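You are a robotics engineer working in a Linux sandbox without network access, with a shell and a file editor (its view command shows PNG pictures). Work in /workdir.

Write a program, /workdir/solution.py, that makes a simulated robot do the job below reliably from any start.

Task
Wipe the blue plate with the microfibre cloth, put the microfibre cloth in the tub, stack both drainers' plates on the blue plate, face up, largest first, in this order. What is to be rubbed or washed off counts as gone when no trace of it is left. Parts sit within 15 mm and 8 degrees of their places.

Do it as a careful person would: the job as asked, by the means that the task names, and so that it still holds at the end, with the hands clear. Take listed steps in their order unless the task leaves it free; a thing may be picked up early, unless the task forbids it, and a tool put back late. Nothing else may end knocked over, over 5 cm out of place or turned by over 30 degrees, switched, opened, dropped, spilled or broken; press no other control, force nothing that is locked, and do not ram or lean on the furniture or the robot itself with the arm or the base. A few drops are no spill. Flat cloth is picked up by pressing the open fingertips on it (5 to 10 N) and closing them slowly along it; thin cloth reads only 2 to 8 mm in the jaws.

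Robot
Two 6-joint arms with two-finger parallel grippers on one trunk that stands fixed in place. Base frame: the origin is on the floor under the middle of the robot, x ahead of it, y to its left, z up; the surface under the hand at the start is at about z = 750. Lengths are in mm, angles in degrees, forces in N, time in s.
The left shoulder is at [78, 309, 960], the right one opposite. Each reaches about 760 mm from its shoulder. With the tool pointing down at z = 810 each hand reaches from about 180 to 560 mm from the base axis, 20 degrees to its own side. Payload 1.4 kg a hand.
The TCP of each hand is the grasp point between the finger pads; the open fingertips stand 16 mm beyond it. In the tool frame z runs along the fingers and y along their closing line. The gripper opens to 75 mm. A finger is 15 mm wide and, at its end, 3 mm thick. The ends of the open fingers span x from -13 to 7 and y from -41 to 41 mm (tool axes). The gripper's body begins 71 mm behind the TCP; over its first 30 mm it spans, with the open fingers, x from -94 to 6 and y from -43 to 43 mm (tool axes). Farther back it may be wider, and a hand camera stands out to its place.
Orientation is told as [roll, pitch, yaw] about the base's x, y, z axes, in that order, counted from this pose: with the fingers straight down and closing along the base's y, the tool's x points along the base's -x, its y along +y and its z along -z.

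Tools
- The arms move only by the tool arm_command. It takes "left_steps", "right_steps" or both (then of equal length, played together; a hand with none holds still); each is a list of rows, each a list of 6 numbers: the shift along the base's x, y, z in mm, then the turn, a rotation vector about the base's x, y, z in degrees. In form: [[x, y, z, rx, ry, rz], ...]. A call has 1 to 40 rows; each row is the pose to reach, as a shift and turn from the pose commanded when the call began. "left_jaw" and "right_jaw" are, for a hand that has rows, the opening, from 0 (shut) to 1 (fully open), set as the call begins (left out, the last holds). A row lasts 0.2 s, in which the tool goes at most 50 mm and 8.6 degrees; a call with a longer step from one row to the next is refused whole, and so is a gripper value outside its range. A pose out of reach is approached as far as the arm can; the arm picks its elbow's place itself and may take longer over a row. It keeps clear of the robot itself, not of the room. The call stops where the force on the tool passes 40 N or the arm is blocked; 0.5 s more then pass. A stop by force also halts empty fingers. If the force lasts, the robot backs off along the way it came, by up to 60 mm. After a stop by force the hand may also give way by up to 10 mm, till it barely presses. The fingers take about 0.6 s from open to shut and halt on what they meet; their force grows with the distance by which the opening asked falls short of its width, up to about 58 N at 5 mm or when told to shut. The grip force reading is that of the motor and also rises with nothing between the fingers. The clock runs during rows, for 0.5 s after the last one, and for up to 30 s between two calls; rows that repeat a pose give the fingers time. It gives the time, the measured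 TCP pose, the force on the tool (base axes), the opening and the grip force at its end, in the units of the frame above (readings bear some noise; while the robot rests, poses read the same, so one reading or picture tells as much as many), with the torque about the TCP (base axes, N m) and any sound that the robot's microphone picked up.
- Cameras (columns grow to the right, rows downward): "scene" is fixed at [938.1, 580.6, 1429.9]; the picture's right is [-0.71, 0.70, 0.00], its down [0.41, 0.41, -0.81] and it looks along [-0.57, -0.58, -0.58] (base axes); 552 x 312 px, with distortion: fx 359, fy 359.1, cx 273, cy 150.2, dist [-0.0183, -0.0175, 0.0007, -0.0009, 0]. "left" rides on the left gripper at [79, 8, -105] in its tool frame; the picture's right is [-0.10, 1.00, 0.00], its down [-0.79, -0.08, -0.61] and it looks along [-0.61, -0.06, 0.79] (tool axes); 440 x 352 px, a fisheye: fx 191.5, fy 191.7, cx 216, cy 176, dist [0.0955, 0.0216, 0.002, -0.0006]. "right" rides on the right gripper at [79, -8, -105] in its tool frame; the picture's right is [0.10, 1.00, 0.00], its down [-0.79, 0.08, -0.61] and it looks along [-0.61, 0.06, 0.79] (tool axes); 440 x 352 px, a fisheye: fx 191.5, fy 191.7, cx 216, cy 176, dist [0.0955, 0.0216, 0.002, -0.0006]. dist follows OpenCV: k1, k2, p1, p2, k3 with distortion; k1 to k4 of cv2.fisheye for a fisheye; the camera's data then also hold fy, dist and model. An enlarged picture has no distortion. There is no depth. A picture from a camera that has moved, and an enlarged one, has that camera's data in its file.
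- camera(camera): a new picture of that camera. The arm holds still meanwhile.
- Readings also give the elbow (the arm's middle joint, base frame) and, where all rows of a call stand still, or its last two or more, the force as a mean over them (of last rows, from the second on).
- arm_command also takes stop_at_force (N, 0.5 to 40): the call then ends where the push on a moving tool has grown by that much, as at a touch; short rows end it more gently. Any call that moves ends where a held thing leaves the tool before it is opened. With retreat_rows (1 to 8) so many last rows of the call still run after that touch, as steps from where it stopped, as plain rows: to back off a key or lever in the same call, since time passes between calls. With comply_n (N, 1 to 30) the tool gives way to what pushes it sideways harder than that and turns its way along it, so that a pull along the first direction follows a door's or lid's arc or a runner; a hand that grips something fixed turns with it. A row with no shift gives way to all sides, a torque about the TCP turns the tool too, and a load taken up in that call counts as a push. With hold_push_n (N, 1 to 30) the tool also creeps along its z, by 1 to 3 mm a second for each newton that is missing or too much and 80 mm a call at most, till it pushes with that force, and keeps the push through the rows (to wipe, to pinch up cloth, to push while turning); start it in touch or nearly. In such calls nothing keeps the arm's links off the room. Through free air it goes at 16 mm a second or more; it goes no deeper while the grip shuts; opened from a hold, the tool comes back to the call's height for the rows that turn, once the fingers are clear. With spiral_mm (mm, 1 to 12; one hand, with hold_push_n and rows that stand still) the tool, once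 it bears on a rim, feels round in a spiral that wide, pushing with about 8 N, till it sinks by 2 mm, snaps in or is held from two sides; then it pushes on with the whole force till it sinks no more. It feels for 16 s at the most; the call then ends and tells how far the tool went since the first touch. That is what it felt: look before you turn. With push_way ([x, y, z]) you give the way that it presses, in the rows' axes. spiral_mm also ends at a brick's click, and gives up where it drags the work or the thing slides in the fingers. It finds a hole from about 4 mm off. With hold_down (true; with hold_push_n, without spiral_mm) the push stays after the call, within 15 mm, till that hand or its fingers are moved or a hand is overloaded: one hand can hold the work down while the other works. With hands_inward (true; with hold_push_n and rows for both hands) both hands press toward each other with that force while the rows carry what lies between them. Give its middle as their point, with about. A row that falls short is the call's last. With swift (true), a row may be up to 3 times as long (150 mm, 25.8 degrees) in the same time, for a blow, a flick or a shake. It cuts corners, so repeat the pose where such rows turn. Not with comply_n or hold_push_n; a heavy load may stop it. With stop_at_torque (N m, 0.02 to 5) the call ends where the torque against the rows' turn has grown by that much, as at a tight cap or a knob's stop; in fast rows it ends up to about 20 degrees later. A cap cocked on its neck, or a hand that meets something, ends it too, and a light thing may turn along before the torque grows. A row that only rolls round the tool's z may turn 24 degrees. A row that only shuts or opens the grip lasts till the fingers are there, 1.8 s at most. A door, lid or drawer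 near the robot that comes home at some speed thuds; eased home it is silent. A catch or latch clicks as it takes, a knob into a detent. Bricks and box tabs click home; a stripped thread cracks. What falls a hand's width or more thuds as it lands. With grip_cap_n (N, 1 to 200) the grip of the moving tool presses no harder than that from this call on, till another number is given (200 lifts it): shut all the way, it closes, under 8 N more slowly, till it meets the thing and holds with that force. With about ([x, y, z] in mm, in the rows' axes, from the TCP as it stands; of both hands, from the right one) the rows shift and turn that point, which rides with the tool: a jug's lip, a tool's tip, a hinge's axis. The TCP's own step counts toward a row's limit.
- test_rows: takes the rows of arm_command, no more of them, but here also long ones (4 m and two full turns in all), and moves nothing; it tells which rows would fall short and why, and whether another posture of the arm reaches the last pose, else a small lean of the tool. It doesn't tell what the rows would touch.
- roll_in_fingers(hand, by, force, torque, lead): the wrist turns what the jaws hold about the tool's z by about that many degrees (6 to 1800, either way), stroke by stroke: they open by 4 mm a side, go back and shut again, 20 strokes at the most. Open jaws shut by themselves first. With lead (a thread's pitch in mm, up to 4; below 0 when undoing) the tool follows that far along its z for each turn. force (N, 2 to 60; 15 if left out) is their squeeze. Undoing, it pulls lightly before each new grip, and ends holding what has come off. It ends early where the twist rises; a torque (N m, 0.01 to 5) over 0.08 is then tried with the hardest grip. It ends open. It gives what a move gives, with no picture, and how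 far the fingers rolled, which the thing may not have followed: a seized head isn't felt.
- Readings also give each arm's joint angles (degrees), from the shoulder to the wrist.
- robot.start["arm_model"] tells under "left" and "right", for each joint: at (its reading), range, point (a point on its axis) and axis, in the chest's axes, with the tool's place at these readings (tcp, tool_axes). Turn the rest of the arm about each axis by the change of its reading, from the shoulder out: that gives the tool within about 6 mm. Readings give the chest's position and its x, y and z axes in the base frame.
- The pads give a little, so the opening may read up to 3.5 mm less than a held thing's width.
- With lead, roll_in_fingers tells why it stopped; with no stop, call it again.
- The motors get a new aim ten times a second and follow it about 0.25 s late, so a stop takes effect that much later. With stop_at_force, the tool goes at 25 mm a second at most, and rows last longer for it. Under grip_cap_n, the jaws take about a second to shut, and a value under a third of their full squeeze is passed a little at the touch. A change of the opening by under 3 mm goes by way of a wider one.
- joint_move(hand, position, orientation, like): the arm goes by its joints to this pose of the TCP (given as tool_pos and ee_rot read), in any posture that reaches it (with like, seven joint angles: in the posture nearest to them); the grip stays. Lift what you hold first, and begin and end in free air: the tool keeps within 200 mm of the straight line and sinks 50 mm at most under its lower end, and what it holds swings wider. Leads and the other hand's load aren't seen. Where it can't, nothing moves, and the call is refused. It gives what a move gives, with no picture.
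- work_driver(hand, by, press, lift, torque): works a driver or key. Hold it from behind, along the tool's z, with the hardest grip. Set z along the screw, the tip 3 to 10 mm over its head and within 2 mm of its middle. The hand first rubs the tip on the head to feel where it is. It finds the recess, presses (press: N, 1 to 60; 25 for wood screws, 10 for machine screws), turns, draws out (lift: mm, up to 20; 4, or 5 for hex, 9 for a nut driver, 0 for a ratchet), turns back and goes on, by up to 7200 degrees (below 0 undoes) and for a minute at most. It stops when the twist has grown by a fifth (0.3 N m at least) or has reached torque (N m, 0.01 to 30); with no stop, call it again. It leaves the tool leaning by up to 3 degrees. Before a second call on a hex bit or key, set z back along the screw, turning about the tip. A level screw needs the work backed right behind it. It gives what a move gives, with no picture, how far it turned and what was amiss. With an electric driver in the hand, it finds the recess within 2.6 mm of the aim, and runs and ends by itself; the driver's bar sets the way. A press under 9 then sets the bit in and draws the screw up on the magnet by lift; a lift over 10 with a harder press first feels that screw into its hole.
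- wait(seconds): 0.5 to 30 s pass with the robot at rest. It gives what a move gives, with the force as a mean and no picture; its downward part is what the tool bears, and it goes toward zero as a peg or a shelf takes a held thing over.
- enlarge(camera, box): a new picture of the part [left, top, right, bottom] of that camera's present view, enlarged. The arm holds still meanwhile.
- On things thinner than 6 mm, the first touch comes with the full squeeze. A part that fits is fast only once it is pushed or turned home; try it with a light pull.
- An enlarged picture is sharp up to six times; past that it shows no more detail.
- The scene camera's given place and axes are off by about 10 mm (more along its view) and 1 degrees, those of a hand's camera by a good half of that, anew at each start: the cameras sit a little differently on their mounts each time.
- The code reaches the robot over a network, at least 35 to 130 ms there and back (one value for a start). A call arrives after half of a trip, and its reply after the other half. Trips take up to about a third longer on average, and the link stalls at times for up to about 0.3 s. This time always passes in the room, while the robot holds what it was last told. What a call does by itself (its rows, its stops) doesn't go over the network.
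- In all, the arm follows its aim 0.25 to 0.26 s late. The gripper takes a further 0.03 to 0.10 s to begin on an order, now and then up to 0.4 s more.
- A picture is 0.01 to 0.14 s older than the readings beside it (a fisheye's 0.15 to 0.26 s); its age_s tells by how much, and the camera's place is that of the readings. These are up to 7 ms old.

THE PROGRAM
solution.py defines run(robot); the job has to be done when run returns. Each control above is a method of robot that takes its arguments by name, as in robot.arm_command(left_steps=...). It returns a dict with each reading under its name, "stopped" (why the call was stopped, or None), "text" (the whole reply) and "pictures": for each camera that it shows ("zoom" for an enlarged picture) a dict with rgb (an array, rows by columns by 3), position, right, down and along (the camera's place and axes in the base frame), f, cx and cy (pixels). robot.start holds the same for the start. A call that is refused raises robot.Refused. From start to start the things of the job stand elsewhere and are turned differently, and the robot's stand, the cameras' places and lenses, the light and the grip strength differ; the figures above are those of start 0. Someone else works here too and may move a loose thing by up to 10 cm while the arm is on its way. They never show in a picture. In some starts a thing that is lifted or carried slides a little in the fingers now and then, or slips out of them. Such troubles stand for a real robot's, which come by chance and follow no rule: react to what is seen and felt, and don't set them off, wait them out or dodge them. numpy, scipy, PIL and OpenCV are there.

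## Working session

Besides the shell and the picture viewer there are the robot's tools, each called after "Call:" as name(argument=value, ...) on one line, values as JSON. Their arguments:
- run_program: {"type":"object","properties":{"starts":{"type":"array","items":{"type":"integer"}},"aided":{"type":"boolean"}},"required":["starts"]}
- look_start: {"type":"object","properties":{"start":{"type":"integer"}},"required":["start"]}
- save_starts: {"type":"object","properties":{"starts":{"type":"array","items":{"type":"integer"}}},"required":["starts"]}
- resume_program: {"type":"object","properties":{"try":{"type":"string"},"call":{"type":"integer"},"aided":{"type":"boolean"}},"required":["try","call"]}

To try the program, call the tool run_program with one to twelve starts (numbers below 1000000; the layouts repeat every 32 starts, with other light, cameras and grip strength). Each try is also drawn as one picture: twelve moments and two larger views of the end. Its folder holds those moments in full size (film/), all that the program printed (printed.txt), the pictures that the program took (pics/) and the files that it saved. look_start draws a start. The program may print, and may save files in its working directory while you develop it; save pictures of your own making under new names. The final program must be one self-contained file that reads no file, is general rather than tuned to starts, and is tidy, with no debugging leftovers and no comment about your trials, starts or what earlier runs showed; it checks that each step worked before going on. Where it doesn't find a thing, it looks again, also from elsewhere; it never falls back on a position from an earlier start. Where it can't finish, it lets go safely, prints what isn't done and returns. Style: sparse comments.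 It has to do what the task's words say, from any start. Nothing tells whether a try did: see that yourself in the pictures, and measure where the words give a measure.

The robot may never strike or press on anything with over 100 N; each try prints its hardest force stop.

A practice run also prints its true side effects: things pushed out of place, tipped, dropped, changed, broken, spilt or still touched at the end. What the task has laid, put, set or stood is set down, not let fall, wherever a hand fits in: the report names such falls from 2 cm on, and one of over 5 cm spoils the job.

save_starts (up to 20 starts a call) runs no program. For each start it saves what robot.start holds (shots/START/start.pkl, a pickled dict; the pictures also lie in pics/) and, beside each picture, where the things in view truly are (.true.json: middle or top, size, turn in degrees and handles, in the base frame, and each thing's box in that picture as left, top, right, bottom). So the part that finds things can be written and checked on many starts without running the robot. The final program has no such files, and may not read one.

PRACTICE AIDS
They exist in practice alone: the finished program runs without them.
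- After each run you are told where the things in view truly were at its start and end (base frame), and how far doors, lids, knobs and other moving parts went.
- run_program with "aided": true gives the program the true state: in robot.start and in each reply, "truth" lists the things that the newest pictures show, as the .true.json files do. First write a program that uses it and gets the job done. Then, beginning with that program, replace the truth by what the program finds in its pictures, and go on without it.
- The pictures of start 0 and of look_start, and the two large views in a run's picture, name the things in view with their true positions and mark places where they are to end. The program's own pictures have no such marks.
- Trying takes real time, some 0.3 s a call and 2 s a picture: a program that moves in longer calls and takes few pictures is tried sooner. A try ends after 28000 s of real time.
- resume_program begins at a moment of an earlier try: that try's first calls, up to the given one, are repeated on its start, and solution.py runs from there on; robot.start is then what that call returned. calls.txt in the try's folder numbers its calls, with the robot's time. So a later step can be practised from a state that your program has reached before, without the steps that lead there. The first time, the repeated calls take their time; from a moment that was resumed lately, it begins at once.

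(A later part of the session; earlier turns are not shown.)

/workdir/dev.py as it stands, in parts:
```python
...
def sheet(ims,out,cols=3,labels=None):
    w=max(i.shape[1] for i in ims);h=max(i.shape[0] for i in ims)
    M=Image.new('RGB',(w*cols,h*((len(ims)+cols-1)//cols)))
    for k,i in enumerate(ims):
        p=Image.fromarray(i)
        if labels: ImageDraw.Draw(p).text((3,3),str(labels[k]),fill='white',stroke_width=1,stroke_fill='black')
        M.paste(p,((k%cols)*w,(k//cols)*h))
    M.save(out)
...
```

Call:
run_program(starts=[53,54,55,56,57,58,59,60,61,62,63,64], aided=false)

```text
start 53: the program ran to its end; ended at 448 s after 301 calls; force stops 0; side effects: none; picture: runs/019_start53/film.png
truly, at the start (base frame, mm): microfibre cloth middle [627.0, -171.0, 767.0], its own corners [[519.0, -138.0, 756.0], [626.0, -173.0, 753.0], [676.0, -213.0, 753.0], [629.0, -175.0, 791.0]], 31% lying open; blue plate middle [490.0, 60.0, 765.0], turned -90.0 degrees; cloth tub top [635.0, 300.0, 754.0], turned -90.0 degrees; enamel plate middle [392.0, 461.0, 848.0], turned -55.0 degrees; enamel plate middle [394.0, -344.0, 848.0], turned 114.0 degrees; snack plate middle [401.0, 410.0, 833.0], turned -55.0 degrees; snack plate middle [408.0, 367.0, 833.0], turned -55.0 degrees; snack plate middle [395.0, -292.0, 833.0], turned 114.0 degrees; cake plate middle [417.0, 316.0, 819.0], turned -55.0 degrees; cake plate middle [396.0, -241.0, 819.0], turned 114.0 degrees; sambal dish middle [426.0, 267.0, 803.0], turned -55.0 degrees; sambal dish middle [396.0, -191.0, 803.0], turned 114.0 degrees; checked towel middle [394.0, -548.0, 777.0], its own corners [[384.0, -530.0, 751.0], [414.0, -643.0, 773.0], [366.0, -554.0, 800.0], [414.0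, -418.0, 751.0]], 17% lying open; plate drainer middle [410.0, 359.0, 828.0], turned -80.0 degrees; plate drainer middle [396.0, -240.0, 828.0], turned 89.0 degrees
truly, at the end (base frame, mm): microfibre cloth middle [648.0, 318.0, 779.0], its own corners [[554.0, 248.0, 757.0], [638.0, 326.0, 799.0], [707.0, 268.0, 769.0], [634.0, 342.0, 843.0]], 25% lying open; blue plate middle [489.0, 61.0, 765.0], turned -88.0 degrees; cloth tub top [635.0, 300.0, 754.0], turned -90.0 degrees; enamel plate middle [494.0, 59.0, 772.0], turned -37.0 degrees; enamel plate middle [492.0, 60.0, 778.0], turned 59.0 degrees; snack plate middle [488.0, 62.0, 788.0], turned -44.0 degrees; snack plate middle [488.0, 65.0, 794.0], turned -46.0 degrees; snack plate middle [490.0, 63.0, 782.0], turned 60.0 degrees; cake plate middle [481.0, 55.0, 798.0], turned -36.0 degrees; cake plate middle [479.0, 54.0, 805.0], turned 58.0 degrees; sambal dish middle [482.0, 59.0, 817.0], turned -39.0 degrees; sambal dish middle [479.0, 61.0, 811.0], turned 49.0 degrees; plate drainer middle [395.0, -242.0, 828.0], turned 89.0 degrees; plate drainer middle [409.0, 361.0, 828.0], turned -80.0 degrees; checked towel middle [394.0, -548.0, 777.0], its own corners [[384.0, -530.0, 751.0], [414.0, -643.0, 773.0], [366.0, -554.0, 800.0], [414.0, -418.0, 751.0]], 17% lying open; tub middle [635.0, 300.0, 772.0], turned -90.0 degrees
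Done.

start 54: the program ran to its end; ended at 470 s after 299 calls; force stops 0; side effects: none; picture: runs/019_start54/film.png
truly, at the start (base frame, mm): microfibre cloth middle [627.0, -171.0, 767.0], its own corners [[518.0, -138.0, 756.0], [626.0, -174.0, 753.0], [676.0, -213.0, 753.0], [629.0, -175.0, 791.0]], 31% lying open; blue plate middle [490.0, 60.0, 765.0], turned -90.0 degrees; cloth tub top [635.0, 300.0, 754.0], turned -90.0 degrees; enamel plate middle [441.0, 468.0, 848.0], turned -66.0 degrees; enamel plate middle [463.0, -342.0, 848.0], turned 123.0 degrees; snack plate middle [440.0, 416.0, 833.0], turned -66.0 degrees; snack plate middle [440.0, 372.0, 833.0], turned -66.0 degrees; snack plate middle [456.0, -291.0, 833.0], turned 123.0 degrees; cake plate middle [439.0, 320.0, 819.0], turned -66.0 degrees; cake plate middle [449.0, -240.0, 819.0], turned 123.0 degrees; sambal dish middle [439.0, 270.0, 803.0], turned -66.0 degrees; sambal dish middle [442.0, -190.0, 803.0], turned 123.0 degrees; checked towel middle [394.0, -548.0, 777.0], its own corners [[384.0, -530.0, 751.0], [414.0, -643.0, 773.0], [366.0, -554.0, 800.0], [413.0, -418.0, 751.0]], 17% lying open; plate drainer middle [440.0, 364.0, 828.0], turned -91.0 degrees; plate drainer middle [449.0, -239.0, 828.0], turned 98.0 degrees; tub middle [635.0, 300.0, 772.0], turned -90.0 degrees
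truly, at the end (base frame, mm): microfibre cloth middle [638.0, 308.0, 773.0], its own corners [[671.0, 197.0, 757.0], [635.0, 336.0, 769.0], [695.0, 307.0, 757.0], [634.0, 304.0, 810.0]], 30% lying open; blue plate middle [490.0, 60.0, 765.0], turned -90.0 degrees; cloth tub top [635.0, 300.0, 754.0], turned -90.0 degrees; enamel plate middle [494.0, 55.0, 772.0], turned -43.0 degrees; enamel plate middle [493.0, 55.0, 778.0], turned 60.0 degrees; snack plate middle [489.0, 59.0, 788.0], turned -41.0 degrees; snack plate middle [491.0, 58.0, 794.0], turned -41.0 degrees; snack plate middle [492.0, 60.0, 782.0], turned 59.0 degrees; cake plate middle [485.0, 56.0, 798.0], turned -34.0 degrees; cake plate middle [482.0, 54.0, 805.0], turned 58.0 degrees; sambal dish middle [485.0, 58.0, 817.0], turned -36.0 degrees; sambal dish middle [481.0, 58.0, 811.0], turned 57.0 degrees; plate drainer middle [451.0, -243.0, 828.0], turned 97.0 degrees; plate drainer middle [440.0, 367.0, 828.0], turned -91.0 degrees; checked towel middle [394.0, -548.0, 777.0], its own corners [[384.0, -530.0, 751.0], [414.0, -643.0, 773.0], [366.0, -554.0, 800.0], [413.0, -418.0, 751.0]], 17% lying open; tub middle [635.0, 300.0, 772.0], turned -90.0 degrees
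Done.

start 55: the program ran to its end; ended at 168 s after 110 calls; force stops 0; side effects: cloth is still touched; picture: runs/019_start55/film.png
truly, at the start (base frame, mm): microfibre cloth middle [577.0, -271.0, 767.0], its own corners [[469.0, -238.0, 756.0], [576.0, -273.0, 753.0], [626.0, -313.0, 753.0], [579.0, -275.0, 791.0]], 31% lying open; blue plate middle [440.0, -40.0, 765.0], turned -90.0 degrees; cloth tub top [585.0, 200.0, 754.0], turned -90.0 degrees; enamel plate middle [390.0, 363.0, 848.0], turned -65.0 degrees; enamel plate middle [352.0, -444.0, 848.0], turned 114.0 degrees; snack plate middle [390.0, 311.0, 833.0], turned -65.0 degrees; snack plate middle [390.0, 267.0, 833.0], turned -65.0 degrees; snack plate middle [353.0, -392.0, 833.0], turned 114.0 degrees; cake plate middle [390.0, 216.0, 819.0], turned -65.0 degrees; cake plate middle [354.0, -341.0, 819.0], turned 114.0 degrees; sambal dish middle [390.0, 166.0, 803.0], turned -65.0 degrees; sambal dish middle [355.0, -291.0, 803.0], turned 113.0 degrees; plate drainer middle [390.0, 260.0, 828.0], turned -90.0 degrees; plate drainer middle [354.0, -340.0, 828.0], turned 89.0 degrees
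truly, at the end (base frame, mm): microfibre cloth middle [294.0, -210.0, 859.0], its own corners [[367.0, -207.0, 821.0], [313.0, -166.0, 757.0], [343.0, -241.0, 794.0], [277.0, -238.0, 1024.0]], 15% lying open; blue plate middle [440.0, -40.0, 765.0], turned -90.0 degrees; cloth tub top [585.0, 200.0, 754.0], turned -90.0 degrees; enamel plate middle [390.0, 363.0, 848.0], turned -65.0 degrees; enamel plate middle [352.0, -444.0, 848.0], turned 114.0 degrees; snack plate middle [390.0, 311.0, 833.0], turned -65.0 degrees; snack plate middle [390.0, 267.0, 833.0], turned -65.0 degrees; snack plate middle [353.0, -392.0, 833.0], turned 114.0 degrees; cake plate middle [390.0, 216.0, 819.0], turned -65.0 degrees; cake plate middle [354.0, -341.0, 819.0], turned 114.0 degrees; sambal dish middle [390.0, 166.0, 803.0], turned -65.0 degrees; sambal dish middle [355.0, -291.0, 803.0], turned 113.0 degrees; hanging loop middle [338.0, -243.0, 775.0]; plate drainer middle [390.0, 260.0, 828.0], turned -90.0 degrees; plate drainer middle [354.0, -340.0, 828.0], turned 89.0 degrees; tub middle [585.0, 200.0, 772.0], turned -90.0 degrees
Setback: the cloth is not in the hand
Setback: the cloth is not in the hand
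Setback: the cloth is not in sight
Setback: the cloth is not in sight
Setback: the cloth is not in sight
Setback: the cloth is not in sight
Setback: the cloth is not in sight
Not done: put the cloth in the tub, stack the enamel plate, stack the enamel plate, stack the snack plate, stack the snack plate, stack the snack plate, stack the cake plate, stack the cake plate, stack the sambal dish, stack the sambal dish

start 56: the program ran to its end; ended at 418 s after 262 calls; force stops 0; side effects: none; picture: runs/019_start56/film.png
truly, at the start (base frame, mm): microfibre cloth middle [577.0, -171.0, 767.0], its own corners [[468.0, -138.0, 756.0], [576.0, -174.0, 753.0], [626.0, -213.0, 753.0], [579.0, -175.0, 791.0]], 31% lying open; blue plate middle [440.0, 60.0, 765.0], turned -90.0 degrees; cloth tub top [585.0, 300.0, 754.0], turned -90.0 degrees; enamel plate middle [369.0, 466.0, 848.0], turned -63.0 degrees; enamel plate middle [387.0, -348.0, 848.0], turned 113.0 degrees; snack plate middle [371.0, 414.0, 833.0], turned -63.0 degrees; snack plate middle [373.0, 370.0, 833.0], turned -63.0 degrees; snack plate middle [389.0, -296.0, 833.0], turned 113.0 degrees; cake plate middle [374.0, 319.0, 819.0], turned -63.0 degrees; cake plate middle [391.0, -244.0, 819.0], turned 113.0 degrees; sambal dish middle [376.0, 269.0, 803.0], turned -63.0 degrees; sambal dish middle [392.0, -194.0, 803.0], turned 113.0 degrees; plate drainer middle [391.0, -244.0, 828.0], turned 88.0 degrees; plate drainer middle [373.0, 362.0, 828.0], turned -88.0 degrees; tub middle [585.0, 300.0, 772.0], turned -90.0 degrees
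truly, at the end (base frame, mm): microfibre cloth middle [571.0, 310.0, 778.0], its own corners [[585.0, 270.0, 757.0], [575.0, 324.0, 781.0], [663.0, 300.0, 771.0], [533.0, 237.0, 757.0]], 23% lying open; blue plate middle [440.0, 60.0, 765.0], turned -90.0 degrees; cloth tub top [585.0, 300.0, 754.0], turned -90.0 degrees; enamel plate middle [436.0, 60.0, 772.0], turned -45.0 degrees; enamel plate middle [435.0, 62.0, 778.0], turned 59.0 degrees; snack plate middle [433.0, 59.0, 788.0], turned -45.0 degrees; snack plate middle [430.0, 61.0, 794.0], turned -42.0 degrees; snack plate middle [436.0, 60.0, 782.0], turned 59.0 degrees; cake plate middle [429.0, 59.0, 798.0], turned -37.0 degrees; cake plate middle [425.0, 58.0, 805.0], turned 49.0 degrees; sambal dish middle [432.0, 60.0, 817.0], turned -37.0 degrees; sambal dish middle [435.0, 59.0, 811.0], turned 51.0 degrees; plate drainer middle [391.0, -245.0, 828.0], turned 88.0 degrees; plate drainer middle [373.0, 368.0, 828.0], turned -87.0 degrees; checked towel middle [344.0, -548.0, 777.0], its own corners [[334.0, -530.0, 751.0], [364.0, -643.0, 773.0], [316.0, -554.0, 800.0], [363.0, -418.0, 751.0]], 17% lying open; tub middle [585.0, 300.0, 772.0], turned -90.0 degrees
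Done.

start 57: the program ran to its end; ended at 402 s after 262 calls; force stops 0; side effects: none; picture: runs/019_start57/film.png
truly, at the start (base frame, mm): microfibre cloth middle [577.0, -271.0, 767.0], its own corners [[468.0, -238.0, 756.0], [576.0, -274.0, 753.0], [626.0, -313.0, 753.0], [579.0, -275.0, 791.0]], 31% lying open; blue plate middle [440.0, -40.0, 765.0], turned -90.0 degrees; cloth tub top [585.0, 200.0, 754.0], turned -90.0 degrees; enamel plate middle [370.0, 362.0, 848.0], turned -66.0 degrees; enamel plate middle [342.0, -455.0, 848.0], turned 113.0 degrees; snack plate middle [370.0, 311.0, 833.0], turned -66.0 degrees; snack plate middle [370.0, 267.0, 833.0], turned -66.0 degrees; snack plate middle [344.0, -403.0, 833.0], turned 113.0 degrees; cake plate middle [369.0, 215.0, 819.0], turned -66.0 degrees; cake plate middle [346.0, -352.0, 819.0], turned 113.0 degrees; sambal dish middle [369.0, 165.0, 803.0], turned -66.0 degrees; sambal dish middle [348.0, -302.0, 803.0], turned 113.0 degrees; plate drainer middle [370.0, 259.0, 828.0], turned -90.0 degrees; plate drainer middle [346.0, -351.0, 828.0], turned 88.0 degrees; tub middle [585.0, 200.0, 772.0], turned -90.0 degrees
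truly, at the end (base frame, mm): microfibre cloth middle [544.0, 185.0, 783.0], its own corners [[560.0, 135.0, 758.0], [516.0, 198.0, 804.0], [601.0, 151.0, 759.0], [494.0, 206.0, 814.0]], 20% lying open; blue plate middle [440.0, -40.0, 765.0], turned -90.0 degrees; cloth tub top [585.0, 200.0, 754.0], turned -90.0 degrees; enamel plate middle [441.0, -42.0, 772.0], turned -47.0 degrees; enamel plate middle [438.0, -41.0, 778.0], turned 59.0 degrees; snack plate middle [431.0, -39.0, 788.0], turned -45.0 degrees; snack plate middle [429.0, -39.0, 794.0], turned -45.0 degrees; snack plate middle [434.0, -40.0, 782.0], turned 59.0 degrees; cake plate middle [430.0, -41.0, 798.0], turned -38.0 degrees; cake plate middle [426.0, -41.0, 805.0], turned 50.0 degrees; sambal dish middle [434.0, -43.0, 817.0], turned -40.0 degrees; sambal dish middle [430.0, -42.0, 811.0], turned 51.0 degrees; plate drainer middle [372.0, 263.0, 828.0], turned -89.0 degrees; plate drainer middle [347.0, -352.0, 828.0], turned 88.0 degrees; tub middle [585.0, 200.0, 772.0], turned -90.0 degrees; hanging loop middle [585.0, 157.0, 756.0]
Done.

start 58: the program ran to its end; ended at 413 s after 259 calls; force stops 0; side effects: none; picture: runs/019_start58/film.png
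truly, at the start (base frame, mm): microfibre cloth middle [627.0, -171.0, 768.0], its own corners [[521.0, -141.0, 768.0], [626.0, -174.0, 753.0], [676.0, -213.0, 753.0], [629.0, -174.0, 792.0]], 31% lying open; blue plate middle [490.0, 60.0, 765.0], turned -90.0 degrees; cloth tub top [635.0, 300.0, 754.0], turned -90.0 degrees; enamel plate middle [412.0, 464.0, 848.0], turned -62.0 degrees; enamel plate middle [439.0, -353.0, 848.0], turned 107.0 degrees; snack plate middle [416.0, 412.0, 833.0], turned -62.0 degrees; snack plate middle [418.0, 369.0, 833.0], turned -62.0 degrees; snack plate middle [446.0, -302.0, 833.0], turned 107.0 degrees; cake plate middle [422.0, 317.0, 819.0], turned -62.0 degrees; cake plate middle [453.0, -251.0, 819.0], turned 107.0 degrees; sambal dish middle [425.0, 267.0, 803.0], turned -62.0 degrees; sambal dish middle [460.0, -201.0, 803.0], turned 107.0 degrees; checked towel middle [394.0, -548.0, 777.0], its own corners [[384.0, -530.0, 751.0], [414.0, -643.0, 773.0], [366.0, -554.0, 800.0], [413.0, -418.0, 751.0]], 17% lying open; plate drainer middle [419.0, 361.0, 828.0], turned -86.0 degrees; plate drainer middle [453.0, -250.0, 828.0], turned 82.0 degrees
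truly, at the end (base frame, mm): microfibre cloth middle [637.0, 306.0, 778.0], its own corners [[551.0, 272.0, 757.0], [614.0, 293.0, 796.0], [686.0, 264.0, 778.0], [589.0, 312.0, 757.0]], 22% lying open; blue plate middle [489.0, 61.0, 765.0], turned -88.0 degrees; cloth tub top [635.0, 300.0, 754.0], turned -90.0 degrees; enamel plate middle [485.0, 63.0, 772.0], turned -35.0 degrees; enamel plate middle [488.0, 62.0, 778.0], turned 57.0 degrees; snack plate middle [484.0, 61.0, 788.0], turned -35.0 degrees; snack plate middle [483.0, 61.0, 794.0], turned -35.0 degrees; snack plate middle [485.0, 63.0, 782.0], turned 59.0 degrees; cake plate middle [481.0, 57.0, 798.0], turned -32.0 degrees; cake plate middle [477.0, 55.0, 805.0], turned 52.0 degrees; sambal dish middle [484.0, 60.0, 817.0], turned -34.0 degrees; sambal dish middle [480.0, 60.0, 811.0], turned 50.0 degrees; plate drainer middle [422.0, 364.0, 828.0], turned -85.0 degrees; plate drainer middle [455.0, -254.0, 828.0], turned 81.0 degrees; checked towel middle [394.0, -548.0, 777.0], its own corners [[384.0, -530.0, 751.0], [414.0, -643.0, 773.0], [366.0, -554.0, 800.0], [413.0, -418.0, 751.0]], 17% lying open; tub middle [635.0, 300.0, 772.0], turned -90.0 degrees
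Done.

start 59: the program ran to its end; ended at 472 s after 304 calls; force stops 0; side effects: none; picture: runs/019_start59/film.png
truly, at the start (base frame, mm): microfibre cloth middle [627.0, -321.0, 767.0], its own corners [[518.0, -288.0, 756.0], [626.0, -324.0, 753.0], [676.0, -363.0, 753.0], [629.0, -325.0, 791.0]], 31% lying open; blue plate middle [490.0, -90.0, 765.0], turned -90.0 degrees; cloth tub top [635.0, 150.0, 754.0], turned -90.0 degrees; enamel plate middle [440.0, 313.0, 848.0], turned -65.0 degrees; enamel plate middle [444.0, -499.0, 848.0], turned 118.0 degrees; snack plate middle [440.0, 261.0, 833.0], turned -65.0 degrees; snack plate middle [440.0, 217.0, 833.0], turned -65.0 degrees; snack plate middle [440.0, -447.0, 833.0], turned 118.0 degrees; cake plate middle [440.0, 166.0, 819.0], turned -65.0 degrees; cake plate middle [437.0, -396.0, 819.0], turned 118.0 degrees; sambal dish middle [440.0, 116.0, 803.0], turned -65.0 degrees; sambal dish middle [434.0, -346.0, 803.0], turned 118.0 degrees; plate drainer middle [437.0, -396.0, 828.0], turned 94.0 degrees; checked towel middle [394.0, -698.0, 777.0], its own corners [[384.0, -680.0, 751.0], [414.0, -793.0, 773.0], [366.0, -704.0, 800.0], [413.0, -568.0, 751.0]], 17% lying open; plate drainer middle [440.0, 209.0, 828.0], turned -90.0 degrees
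truly, at the end (base frame, mm): microfibre cloth middle [647.0, 176.0, 782.0], its own corners [[581.0, 118.0, 757.0], [634.0, 179.0, 812.0], [699.0, 162.0, 764.0], [599.0, 172.0, 800.0]], 22% lying open; blue plate middle [490.0, -90.0, 765.0], turned -90.0 degrees; cloth tub top [635.0, 150.0, 754.0], turned -90.0 degrees; enamel plate middle [490.0, -92.0, 772.0], turned -42.0 degrees; enamel plate middle [489.0, -90.0, 778.0], turned 63.0 degrees; snack plate middle [486.0, -87.0, 788.0], turned -46.0 degrees; snack plate middle [485.0, -89.0, 794.0], turned -43.0 degrees; snack plate middle [489.0, -89.0, 782.0], turned 62.0 degrees; cake plate middle [485.0, -91.0, 798.0], turned -35.0 degrees; cake plate middle [481.0, -91.0, 805.0], turned 61.0 degrees; sambal dish middle [489.0, -97.0, 818.0], turned -38.0 degrees; sambal dish middle [481.0, -91.0, 811.0], turned 53.0 degrees; plate drainer middle [443.0, 214.0, 828.0], turned -88.0 degrees; plate drainer middle [437.0, -399.0, 828.0], turned 93.0 degrees
Done.

start 60: the program ran to its end; ended at 485 s after 311 calls; force stops 0; side effects: none; picture: runs/019_start60/film.png
truly, at the start (base frame, mm): microfibre cloth middle [627.0, -271.0, 767.0], its own corners [[518.0, -238.0, 756.0], [626.0, -274.0, 753.0], [676.0, -313.0, 753.0], [629.0, -275.0, 791.0]], 31% lying open; blue plate middle [490.0, -40.0, 765.0], turned -90.0 degrees; cloth tub top [635.0, 200.0, 754.0], turned -90.0 degrees; enamel plate middle [421.0, 364.0, 848.0], turned -62.0 degrees; enamel plate middle [483.0, -441.0, 848.0], turned 126.0 degrees; snack plate middle [424.0, 312.0, 833.0], turned -62.0 degrees; snack plate middle [426.0, 268.0, 833.0], turned -62.0 degrees; snack plate middle [473.0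, -390.0, 833.0], turned 126.0 degrees; cake plate middle [429.0, 217.0, 819.0], turned -62.0 degrees; cake plate middle [464.0, -340.0, 819.0], turned 126.0 degrees; sambal dish middle [432.0, 167.0, 803.0], turned -62.0 degrees; sambal dish middle [454.0, -291.0, 803.0], turned 126.0 degrees; checked towel middle [394.0, -648.0, 777.0], its own corners [[384.0, -630.0, 751.0], [414.0, -743.0, 773.0], [366.0, -654.0, 800.0], [413.0, -518.0, 751.0]], 17% lying open; plate drainer middle [427.0, 260.0, 828.0], turned -87.0 degrees; plate drainer middle [464.0, -339.0, 828.0], turned 101.0 degrees
truly, at the end (base frame, mm): microfibre cloth middle [642.0, 206.0, 774.0], its own corners [[687.0, 177.0, 758.0], [655.0, 228.0, 793.0], [720.0, 222.0, 766.0], [583.0, 204.0, 756.0]], 31% lying open; blue plate middle [490.0, -40.0, 765.0], turned -90.0 degrees; cloth tub top [635.0, 200.0, 754.0], turned -90.0 degrees; enamel plate middle [491.0, -41.0, 772.0], turned -45.0 degrees; enamel plate middle [488.0, -42.0, 778.0], turned 58.0 degrees; snack plate middle [481.0, -39.0, 788.0], turned -43.0 degrees; snack plate middle [479.0, -40.0, 794.0], turned -43.0 degrees; snack plate middle [484.0, -41.0, 782.0], turned 57.0 degrees; cake plate middle [482.0, -43.0, 798.0], turned -39.0 degrees; cake plate middle [478.0, -43.0, 805.0], turned 53.0 degrees; sambal dish middle [484.0, -40.0, 817.0], turned -40.0 degrees; sambal dish middle [481.0, -38.0, 811.0], turned 51.0 degrees; plate drainer middle [429.0, 266.0, 828.0], turned -85.0 degrees; plate drainer middle [465.0, -342.0, 828.0], turned 100.0 degrees; tub middle [635.0, 200.0, 772.0], turned -90.0 degrees
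Setback: the cloth does not lie in the tub
Done.

start 61: the program ran to its end; ended at 456 s after 289 calls; force stops 0; side effects: none; picture: runs/019_start61/film.png
truly, at the start (base frame, mm): microfibre cloth middle [627.0, -271.0, 767.0], its own corners [[518.0, -238.0, 756.0], [626.0, -274.0, 753.0], [676.0, -313.0, 753.0], [629.0, -275.0, 791.0]], 31% lying open; blue plate middle [490.0, -40.0, 765.0], turned -90.0 degrees; cloth tub top [635.0, 200.0, 754.0], turned -90.0 degrees; enamel plate middle [414.0, 364.0, 848.0], turned -72.0 degrees; enamel plate middle [383.0, -452.0, 848.0], turned 107.0 degrees; snack plate middle [408.0, 313.0, 833.0], turned -72.0 degrees; snack plate middle [403.0, 269.0, 833.0], turned -72.0 degrees; snack plate middle [390.0, -400.0, 833.0], turned 107.0 degrees; cake plate middle [397.0, 218.0, 819.0], turned -72.0 degrees; cake plate middle [397.0, -349.0, 819.0], turned 107.0 degrees; sambal dish middle [391.0, 168.0, 803.0], turned -72.0 degrees; sambal dish middle [403.0, -300.0, 803.0], turned 107.0 degrees; plate drainer middle [402.0, 261.0, 828.0], turned -97.0 degrees; plate drainer middle [397.0, -349.0, 828.0], turned 82.0 degrees
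truly, at the end (base frame, mm): microfibre cloth middle [633.0, 236.0, 769.0], its own corners [[560.0, 148.0, 758.0], [613.0, 257.0, 780.0], [703.0, 190.0, 757.0], [576.0, 301.0, 796.0]], 33% lying open; blue plate middle [490.0, -40.0, 765.0], turned -90.0 degrees; cloth tub top [635.0, 200.0, 754.0], turned -90.0 degrees; enamel plate middle [494.0, -45.0, 772.0], turned -45.0 degrees; enamel plate middle [492.0, -43.0, 778.0], turned 57.0 degrees; snack plate middle [485.0, -37.0, 789.0], turned -45.0 degrees; snack plate middle [485.0, -39.0, 795.0], turned -43.0 degrees; snack plate middle [489.0, -38.0, 783.0], turned 57.0 degrees; cake plate middle [488.0, -45.0, 799.0], turned -40.0 degrees; cake plate middle [486.0, -43.0, 805.0], turned 51.0 degrees; sambal dish middle [483.0, -36.0, 817.0], turned -40.0 degrees; sambal dish middle [486.0, -39.0, 811.0], turned 50.0 degrees; plate drainer middle [402.0, 264.0, 828.0], turned -96.0 degrees; plate drainer middle [398.0, -352.0, 828.0], turned 81.0 degrees; tub middle [635.0, 200.0, 772.0], turned -90.0 degrees
Done.

start 62: the program ran to its end; ended at 422 s after 264 calls; force stops 0; side effects: none; picture: runs/019_start62/film.png
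truly, at the start (base frame, mm): microfibre cloth middle [577.0, -321.0, 768.0], its own corners [[470.0, -291.0, 765.0], [576.0, -324.0, 753.0], [626.0, -363.0, 753.0], [579.0, -324.0, 791.0]], 31% lying open; blue plate middle [440.0, -90.0, 765.0], turned -90.0 degrees; cloth tub top [585.0, 150.0, 754.0], turned -90.0 degrees; enamel plate middle [390.0, 313.0, 848.0], turned -65.0 degrees; enamel plate middle [400.0, -506.0, 848.0], turned 112.0 degrees; snack plate middle [390.0, 261.0, 833.0], turned -65.0 degrees; snack plate middle [390.0, 217.0, 833.0], turned -65.0 degrees; snack plate middle [402.0, -454.0, 833.0], turned 112.0 degrees; cake plate middle [390.0, 166.0, 819.0], turned -65.0 degrees; cake plate middle [404.0, -402.0, 819.0], turned 112.0 degrees; sambal dish middle [390.0, 116.0, 803.0], turned -65.0 degrees; sambal dish middle [407.0, -352.0, 803.0], turned 112.0 degrees; checked towel middle [344.0, -698.0, 777.0], its own corners [[334.0, -680.0, 751.0], [364.0, -793.0, 773.0], [316.0, -704.0, 800.0], [363.0, -568.0, 751.0]], 17% lying open; plate drainer middle [404.0, -402.0, 828.0], turned 87.0 degrees; plate drainer middle [390.0, 209.0, 828.0], turned -90.0 degrees
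truly, at the end (base frame, mm): microfibre cloth middle [582.0, 170.0, 776.0], its own corners [[533.0, 92.0, 760.0], [589.0, 152.0, 785.0], [669.0, 192.0, 775.0], [566.0, 161.0, 829.0]], 27% lying open; blue plate middle [440.0, -90.0, 765.0], turned -90.0 degrees; enamel plate middle [442.0, -92.0, 772.0], turned -40.0 degrees; enamel plate middle [443.0, -92.0, 778.0], turned 55.0 degrees; snack plate middle [438.0, -86.0, 788.0], turned -46.0 degrees; snack plate middle [438.0, -88.0, 794.0], turned -45.0 degrees; snack plate middle [441.0, -87.0, 782.0], turned 54.0 degrees; cake plate middle [436.0, -90.0, 798.0], turned -36.0 degrees; cake plate middle [433.0, -88.0, 805.0], turned 49.0 degrees; sambal dish middle [435.0, -91.0, 817.0], turned -47.0 degrees; sambal dish middle [433.0, -90.0, 811.0], turned 41.0 degrees; plate drainer middle [390.0, 214.0, 828.0], turned -90.0 degrees; plate drainer middle [407.0, -406.0, 828.0], turned 86.0 degrees; tub middle [585.0, 150.0, 772.0], turned -90.0 degrees
Done.

start 63: the program ran to its end; ended at 412 s after 267 calls; force stops 0; side effects: none; picture: runs/019_start63/film.png
truly, at the start (base frame, mm): microfibre cloth middle [577.0, -221.0, 767.0], its own corners [[469.0, -188.0, 756.0], [576.0, -223.0, 753.0], [626.0, -263.0, 753.0], [579.0, -225.0, 791.0]], 31% lying open; blue plate middle [440.0, 10.0, 765.0], turned -90.0 degrees; cloth tub top [585.0, 250.0, 754.0], turned -90.0 degrees; enamel plate middle [375.0, 416.0, 848.0], turned -65.0 degrees; enamel plate middle [402.0, -392.0, 848.0], turned 119.0 degrees; snack plate middle [375.0, 365.0, 833.0], turned -65.0 degrees; snack plate middle [375.0, 321.0, 833.0], turned -65.0 degrees; snack plate middle [398.0, -341.0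, 833.0], turned 120.0 degrees; cake plate middle [375.0, 269.0, 819.0], turned -65.0 degrees; cake plate middle [394.0, -289.0, 819.0], turned 120.0 degrees; sambal dish middle [376.0, 219.0, 803.0], turned -65.0 degrees; sambal dish middle [390.0, -239.0, 803.0], turned 119.0 degrees; checked towel middle [344.0, -598.0, 777.0], its own corners [[334.0, -580.0, 751.0], [364.0, -693.0, 773.0], [316.0, -604.0, 800.0], [364.0, -468.0, 751.0]], 17% lying open; plate drainer middle [375.0, 313.0, 828.0], turned -90.0 degrees; plate drainer middle [394.0, -289.0, 828.0], turned 95.0 degrees; tumbler middle [560.0, -725.0, 796.0], turned -90.0 degrees
truly, at the end (base frame, mm): microfibre cloth middle [582.0, 256.0, 776.0], its own corners [[532.0, 215.0, 757.0], [600.0, 280.0, 767.0], [638.0, 213.0, 770.0], [599.0, 258.0, 809.0]], 28% lying open; blue plate middle [440.0, 10.0, 765.0], turned -90.0 degrees; enamel plate middle [442.0, 5.0, 772.0], turned -42.0 degrees; enamel plate middle [442.0, 6.0, 778.0], turned 58.0 degrees; snack plate middle [441.0, 9.0, 788.0], turned -44.0 degrees; snack plate middle [441.0, 8.0, 794.0], turned -42.0 degrees; snack plate middle [443.0, 11.0, 782.0], turned 56.0 degrees; cake plate middle [444.0, 4.0, 798.0], turned -36.0 degrees; cake plate middle [441.0, 4.0, 805.0], turned 53.0 degrees; sambal dish middle [436.0, 11.0, 818.0], turned -38.0 degrees; sambal dish middle [431.0, 15.0, 811.0], turned 51.0 degrees; plate drainer middle [375.0, 315.0, 828.0], turned -90.0 degrees; plate drainer middle [397.0, -294.0, 828.0], turned 93.0 degrees; tub middle [585.0, 250.0, 772.0], turned -90.0 degrees; hanging loop middle [619.0, 213.0, 767.0]; checked towel middle [344.0, -598.0, 777.0], its own corners [[334.0, -580.0, 751.0], [364.0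, -693.0, 773.0], [316.0, -604.0, 800.0], [364.0, -468.0, 751.0]], 17% lying open
Done.

start 64: the program ran to its end; ended at 401 s after 267 calls; force stops 0; side effects: none; picture: runs/019_start64/film.png
truly, at the start (base frame, mm): microfibre cloth middle [627.0, -271.0, 767.0], its own corners [[518.0, -238.0, 756.0], [626.0, -274.0, 753.0], [676.0, -313.0, 753.0], [629.0, -275.0, 791.0]], 31% lying open; blue plate middle [490.0, -40.0, 765.0], turned -90.0 degrees; cloth tub top [635.0, 200.0, 754.0], turned -90.0 degrees; enamel plate middle [405.0, 363.0, 848.0], turned -61.0 degrees; enamel plate middle [389.0, -452.0, 848.0], turned 114.0 degrees; snack plate middle [408.0, 311.0, 833.0], turned -61.0 degrees; snack plate middle [411.0, 267.0, 833.0], turned -61.0 degrees; snack plate middle [390.0, -400.0, 833.0], turned 114.0 degrees; cake plate middle [414.0, 216.0, 819.0], turned -61.0 degrees; cake plate middle [391.0, -349.0, 819.0], turned 114.0 degrees; sambal dish middle [418.0, 166.0, 803.0], turned -61.0 degrees; sambal dish middle [392.0, -299.0, 803.0], turned 114.0 degrees; plate drainer middle [411.0, 259.0, 828.0], turned -86.0 degrees; plate drainer middle [391.0, -349.0, 828.0], turned 89.0 degrees
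truly, at the end (base frame, mm): microfibre cloth middle [629.0, 206.0, 779.0], its own corners [[552.0, 108.0, 757.0], [651.0, 220.0, 786.0], [656.0, 288.0, 757.0], [636.0, 211.0, 761.0]], 25% lying open; blue plate middle [490.0, -40.0, 765.0], turned -90.0 degrees; cloth tub top [635.0, 200.0, 754.0], turned -90.0 degrees; enamel plate middle [489.0, -43.0, 772.0], turned -42.0 degrees; enamel plate middle [486.0, -42.0, 778.0], turned 55.0 degrees; snack plate middle [479.0, -38.0, 788.0], turned -40.0 degrees; snack plate middle [476.0, -39.0, 794.0], turned -41.0 degrees; snack plate middle [481.0, -40.0, 782.0], turned 55.0 degrees; cake plate middle [480.0, -43.0, 798.0], turned -38.0 degrees; cake plate middle [476.0, -42.0, 805.0], turned 49.0 degrees; sambal dish middle [486.0, -40.0, 817.0], turned -42.0 degrees; sambal dish middle [488.0, -43.0, 811.0], turned 48.0 degrees; plate drainer middle [412.0, 263.0, 828.0], turned -86.0 degrees; plate drainer middle [392.0, -349.0, 828.0], turned 88.0 degrees; tub middle [635.0, 200.0, 772.0], turned -90.0 degrees
Done.
```

View /workdir/runs/019_start55/film.png

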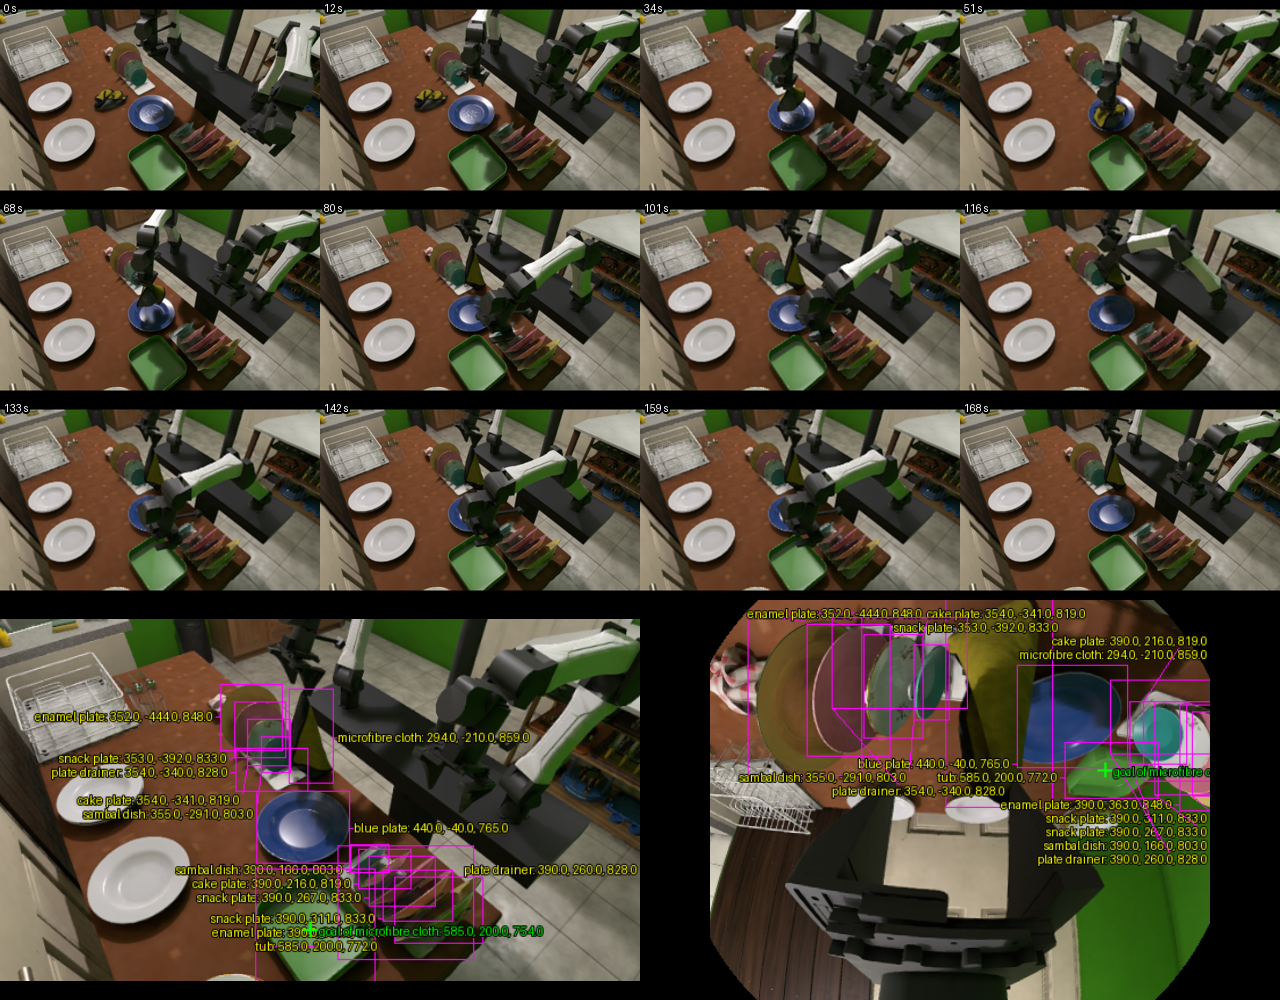

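```bash
cd /workdir && ls runs/019_start55 runs/019_start55/pics runs/019_start55/film && cut -c1-260 runs/019_start55/calls.txt
```

```text
runs/019_start55:
calls.txt
film
film.png
pics
printed.txt
solution.py

runs/019_start55/film:
00_0s.png
01_12s.png
02_34s.png
03_51s.png
04_68s.png
05_80s.png
06_101s.png
07_116s.png
08_133s.png
09_142s.png
10_159s.png
11_168s.png

runs/019_start55/pics:
000_left.json
000_left.png
000_right.json
000_right.png
000_scene.json
000_scene.png
002_left.json
002_left.png
004_right.json
004_right.png
005_left.json
005_left.png
007_left.json
007_left.png
008_right.json
008_right.png
009_left.json
009_left.png
010_right.json
010_right.png
011_right.json
011_right.png
015_right.json
015_right.png
016_scene.json
016_scene.png
018_right.json
018_right.png
020_right.json
020_right.png
031_scene.json
031_scene.png
043_left.json
043_left.png
044_left.json
044_left.png
045_zoom.json
045_zoom.png
047_scene.json
047_scene.png
054_left.json
054_left.png
056_scene.json
056_scene.png
058_left.json
058_left.png
060_left.json
060_left.png
063_left.json
063_left.png
071_right.json
071_right.png
074_left.json
074_left.png
075_scene.json
075_scene.png
077_left.json
077_left.png
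079_left.json
079_left.png
082_left.json
082_left.png
091_right.json
091_right.png
094_left.json
094_left.png
095_scene.json
095_scene.png
097_left.json
097_left.png
099_right.json
099_right.png
102_left.json
102_left.png
103_scene.json
103_scene.png
105_left.json
105_left.png
107_right.json
107_right.png
110_left.json
110_left.png
111_scene.json
111_scene.png
113_left.json
113_left.png
115_right.json
115_right.png
118_left.json
118_left.png
119_scene.json
119_scene.png
121_left.json
121_left.png
123_right.json
123_right.png
126_left.json
126_left.png
127_scene.json
127_scene.png
129_left.json
129_left.png
1 2.4 s arm_command
2 2.5 s camera
3 4.6 s arm_command
4 4.8 s camera
5 5.3 s camera
6 5.6 s camera
7 6.4 s camera
8 7.0 s camera
9 7.4 s camera
10 7.7 s camera
11 9.0 s arm_command
12 11.2 s arm_command
13 11.3 s camera
14 11.6 s camera
15 14.1 s arm_command
16 14.2 s camera
17 16.5 s arm_command
18 16.6 s camera
19 18.3 s arm_command
20 20.1 s arm_command
21 25.8 s arm_command
22 26.8 s arm_command
23 28.4 s arm_command
24 30.3 s arm_command
25 33.6 s arm_command
26 33.7 s camera
27 36.5 s arm_command
28 41.9 s arm_command
29 50.6 s arm_command
30 59.2 s arm_command
31 60.8 s arm_command
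32 62.7 s arm_command
33 65.0 s arm_command
34 65.1 s camera
35 65.4 s camera
36 65.5 s enlarge
37 67.8 s arm_command
38 68.0 s camera
39 70.6 s arm_command
40 72.0 s arm_command
41 74.3 s arm_command
42 77.0 s arm_command
43 79.2 s arm_command
44 79.3 s camera
45 79.7 s camera
46 82.3 s arm_command
47 82.4 s camera
48 84.1 s arm_command
49 84.2 s camera
50 85.2 s arm_command
51 85.3 s camera
52 86.2 s arm_command
53 88.0 s arm_command
54 93.5 s arm_command
55 94.5 s arm_command
56 96.1 s arm_command
57 97.4 s arm_command
58 97.5 s camera
59 101.2 s arm_command
60 101.4 s camera
61 101.8 s camera
62 104.9 s arm_command
63 105.0 s camera
64 106.7 s arm_command
65 106.8 s camera
66 107.8 s arm_command
67 107.9 s camera
68 108.8 s arm_command
69 110.6 s arm_command
70 116.0 s arm_command
71 117.1 s arm_command
72 118.1 s arm_command
73 119.0 s arm_command
74 119.8 s arm_command
75 119.9 s camera
76 123.6 s arm_command
77 123.7 s camera
78 124.0 s camera
79 127.3 s arm_command
80 127.4 s camera
81 129.5 s arm_command
82 129.7 s camera
83 132.9 s arm_command
84 133.1 s camera
85 133.4 s camera
86 136.6 s arm_command
87 136.7 s camera
88 138.8 s arm_command
89 138.9 s camera
90 141.9 s arm_command
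91 142.1 s camera
92 142.4 s camera
93 145.4 s arm_command
94 145.6 s camera
95 147.6 s arm_command
96 147.8 s camera
97 150.7 s arm_command
98 150.8 s camera
99 151.2 s camera
100 154.2 s arm_command
101 154.3 s camera
102 156.4 s arm_command
103 156.5 s camera
104 159.5 s arm_command
105 159.6 s camera
106 159.9 s camera
107 162.9 s arm_command
108 163.0 s camera
109 165.1 s arm_command
110 168.4 s arm_command
```

```bash
cd /workdir && python3 - <<'E'
import numpy as np
from PIL import Image
from dev import sheet
d='runs/019_start55/'
ims=[];lab=[]
for f in ['pics/020_right.png','pics/071_right.png','pics/043_left.png','pics/054_left.png','pics/060_left.png','pics/094_left.png']:
    ims.append(np.array(Image.open(d+f).convert('RGB')));lab.append(f)
sheet(ims,'pics/a.png',3,lab)
ims=[];lab=[]
print(Image.open(d+'film/04_68s.png').size)
for f in ['film/02_34s.png','film/03_51s.png','film/04_68s.png','film/05_80s.png','film/11_168s.png']:
    im=Image.open(d+f).convert('RGB'); w,h=im.size
    im=im.crop((int(.3*w),0,int(.62*w),int(.72*h))); ims.append(np.array(im.resize((400,int(400*im.size[1]/im.size[0])),Image.LANCZOS)));lab.append(f)
sheet(ims,'pics/b.png',3,lab)
E
```

```text
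(640, 400)
```

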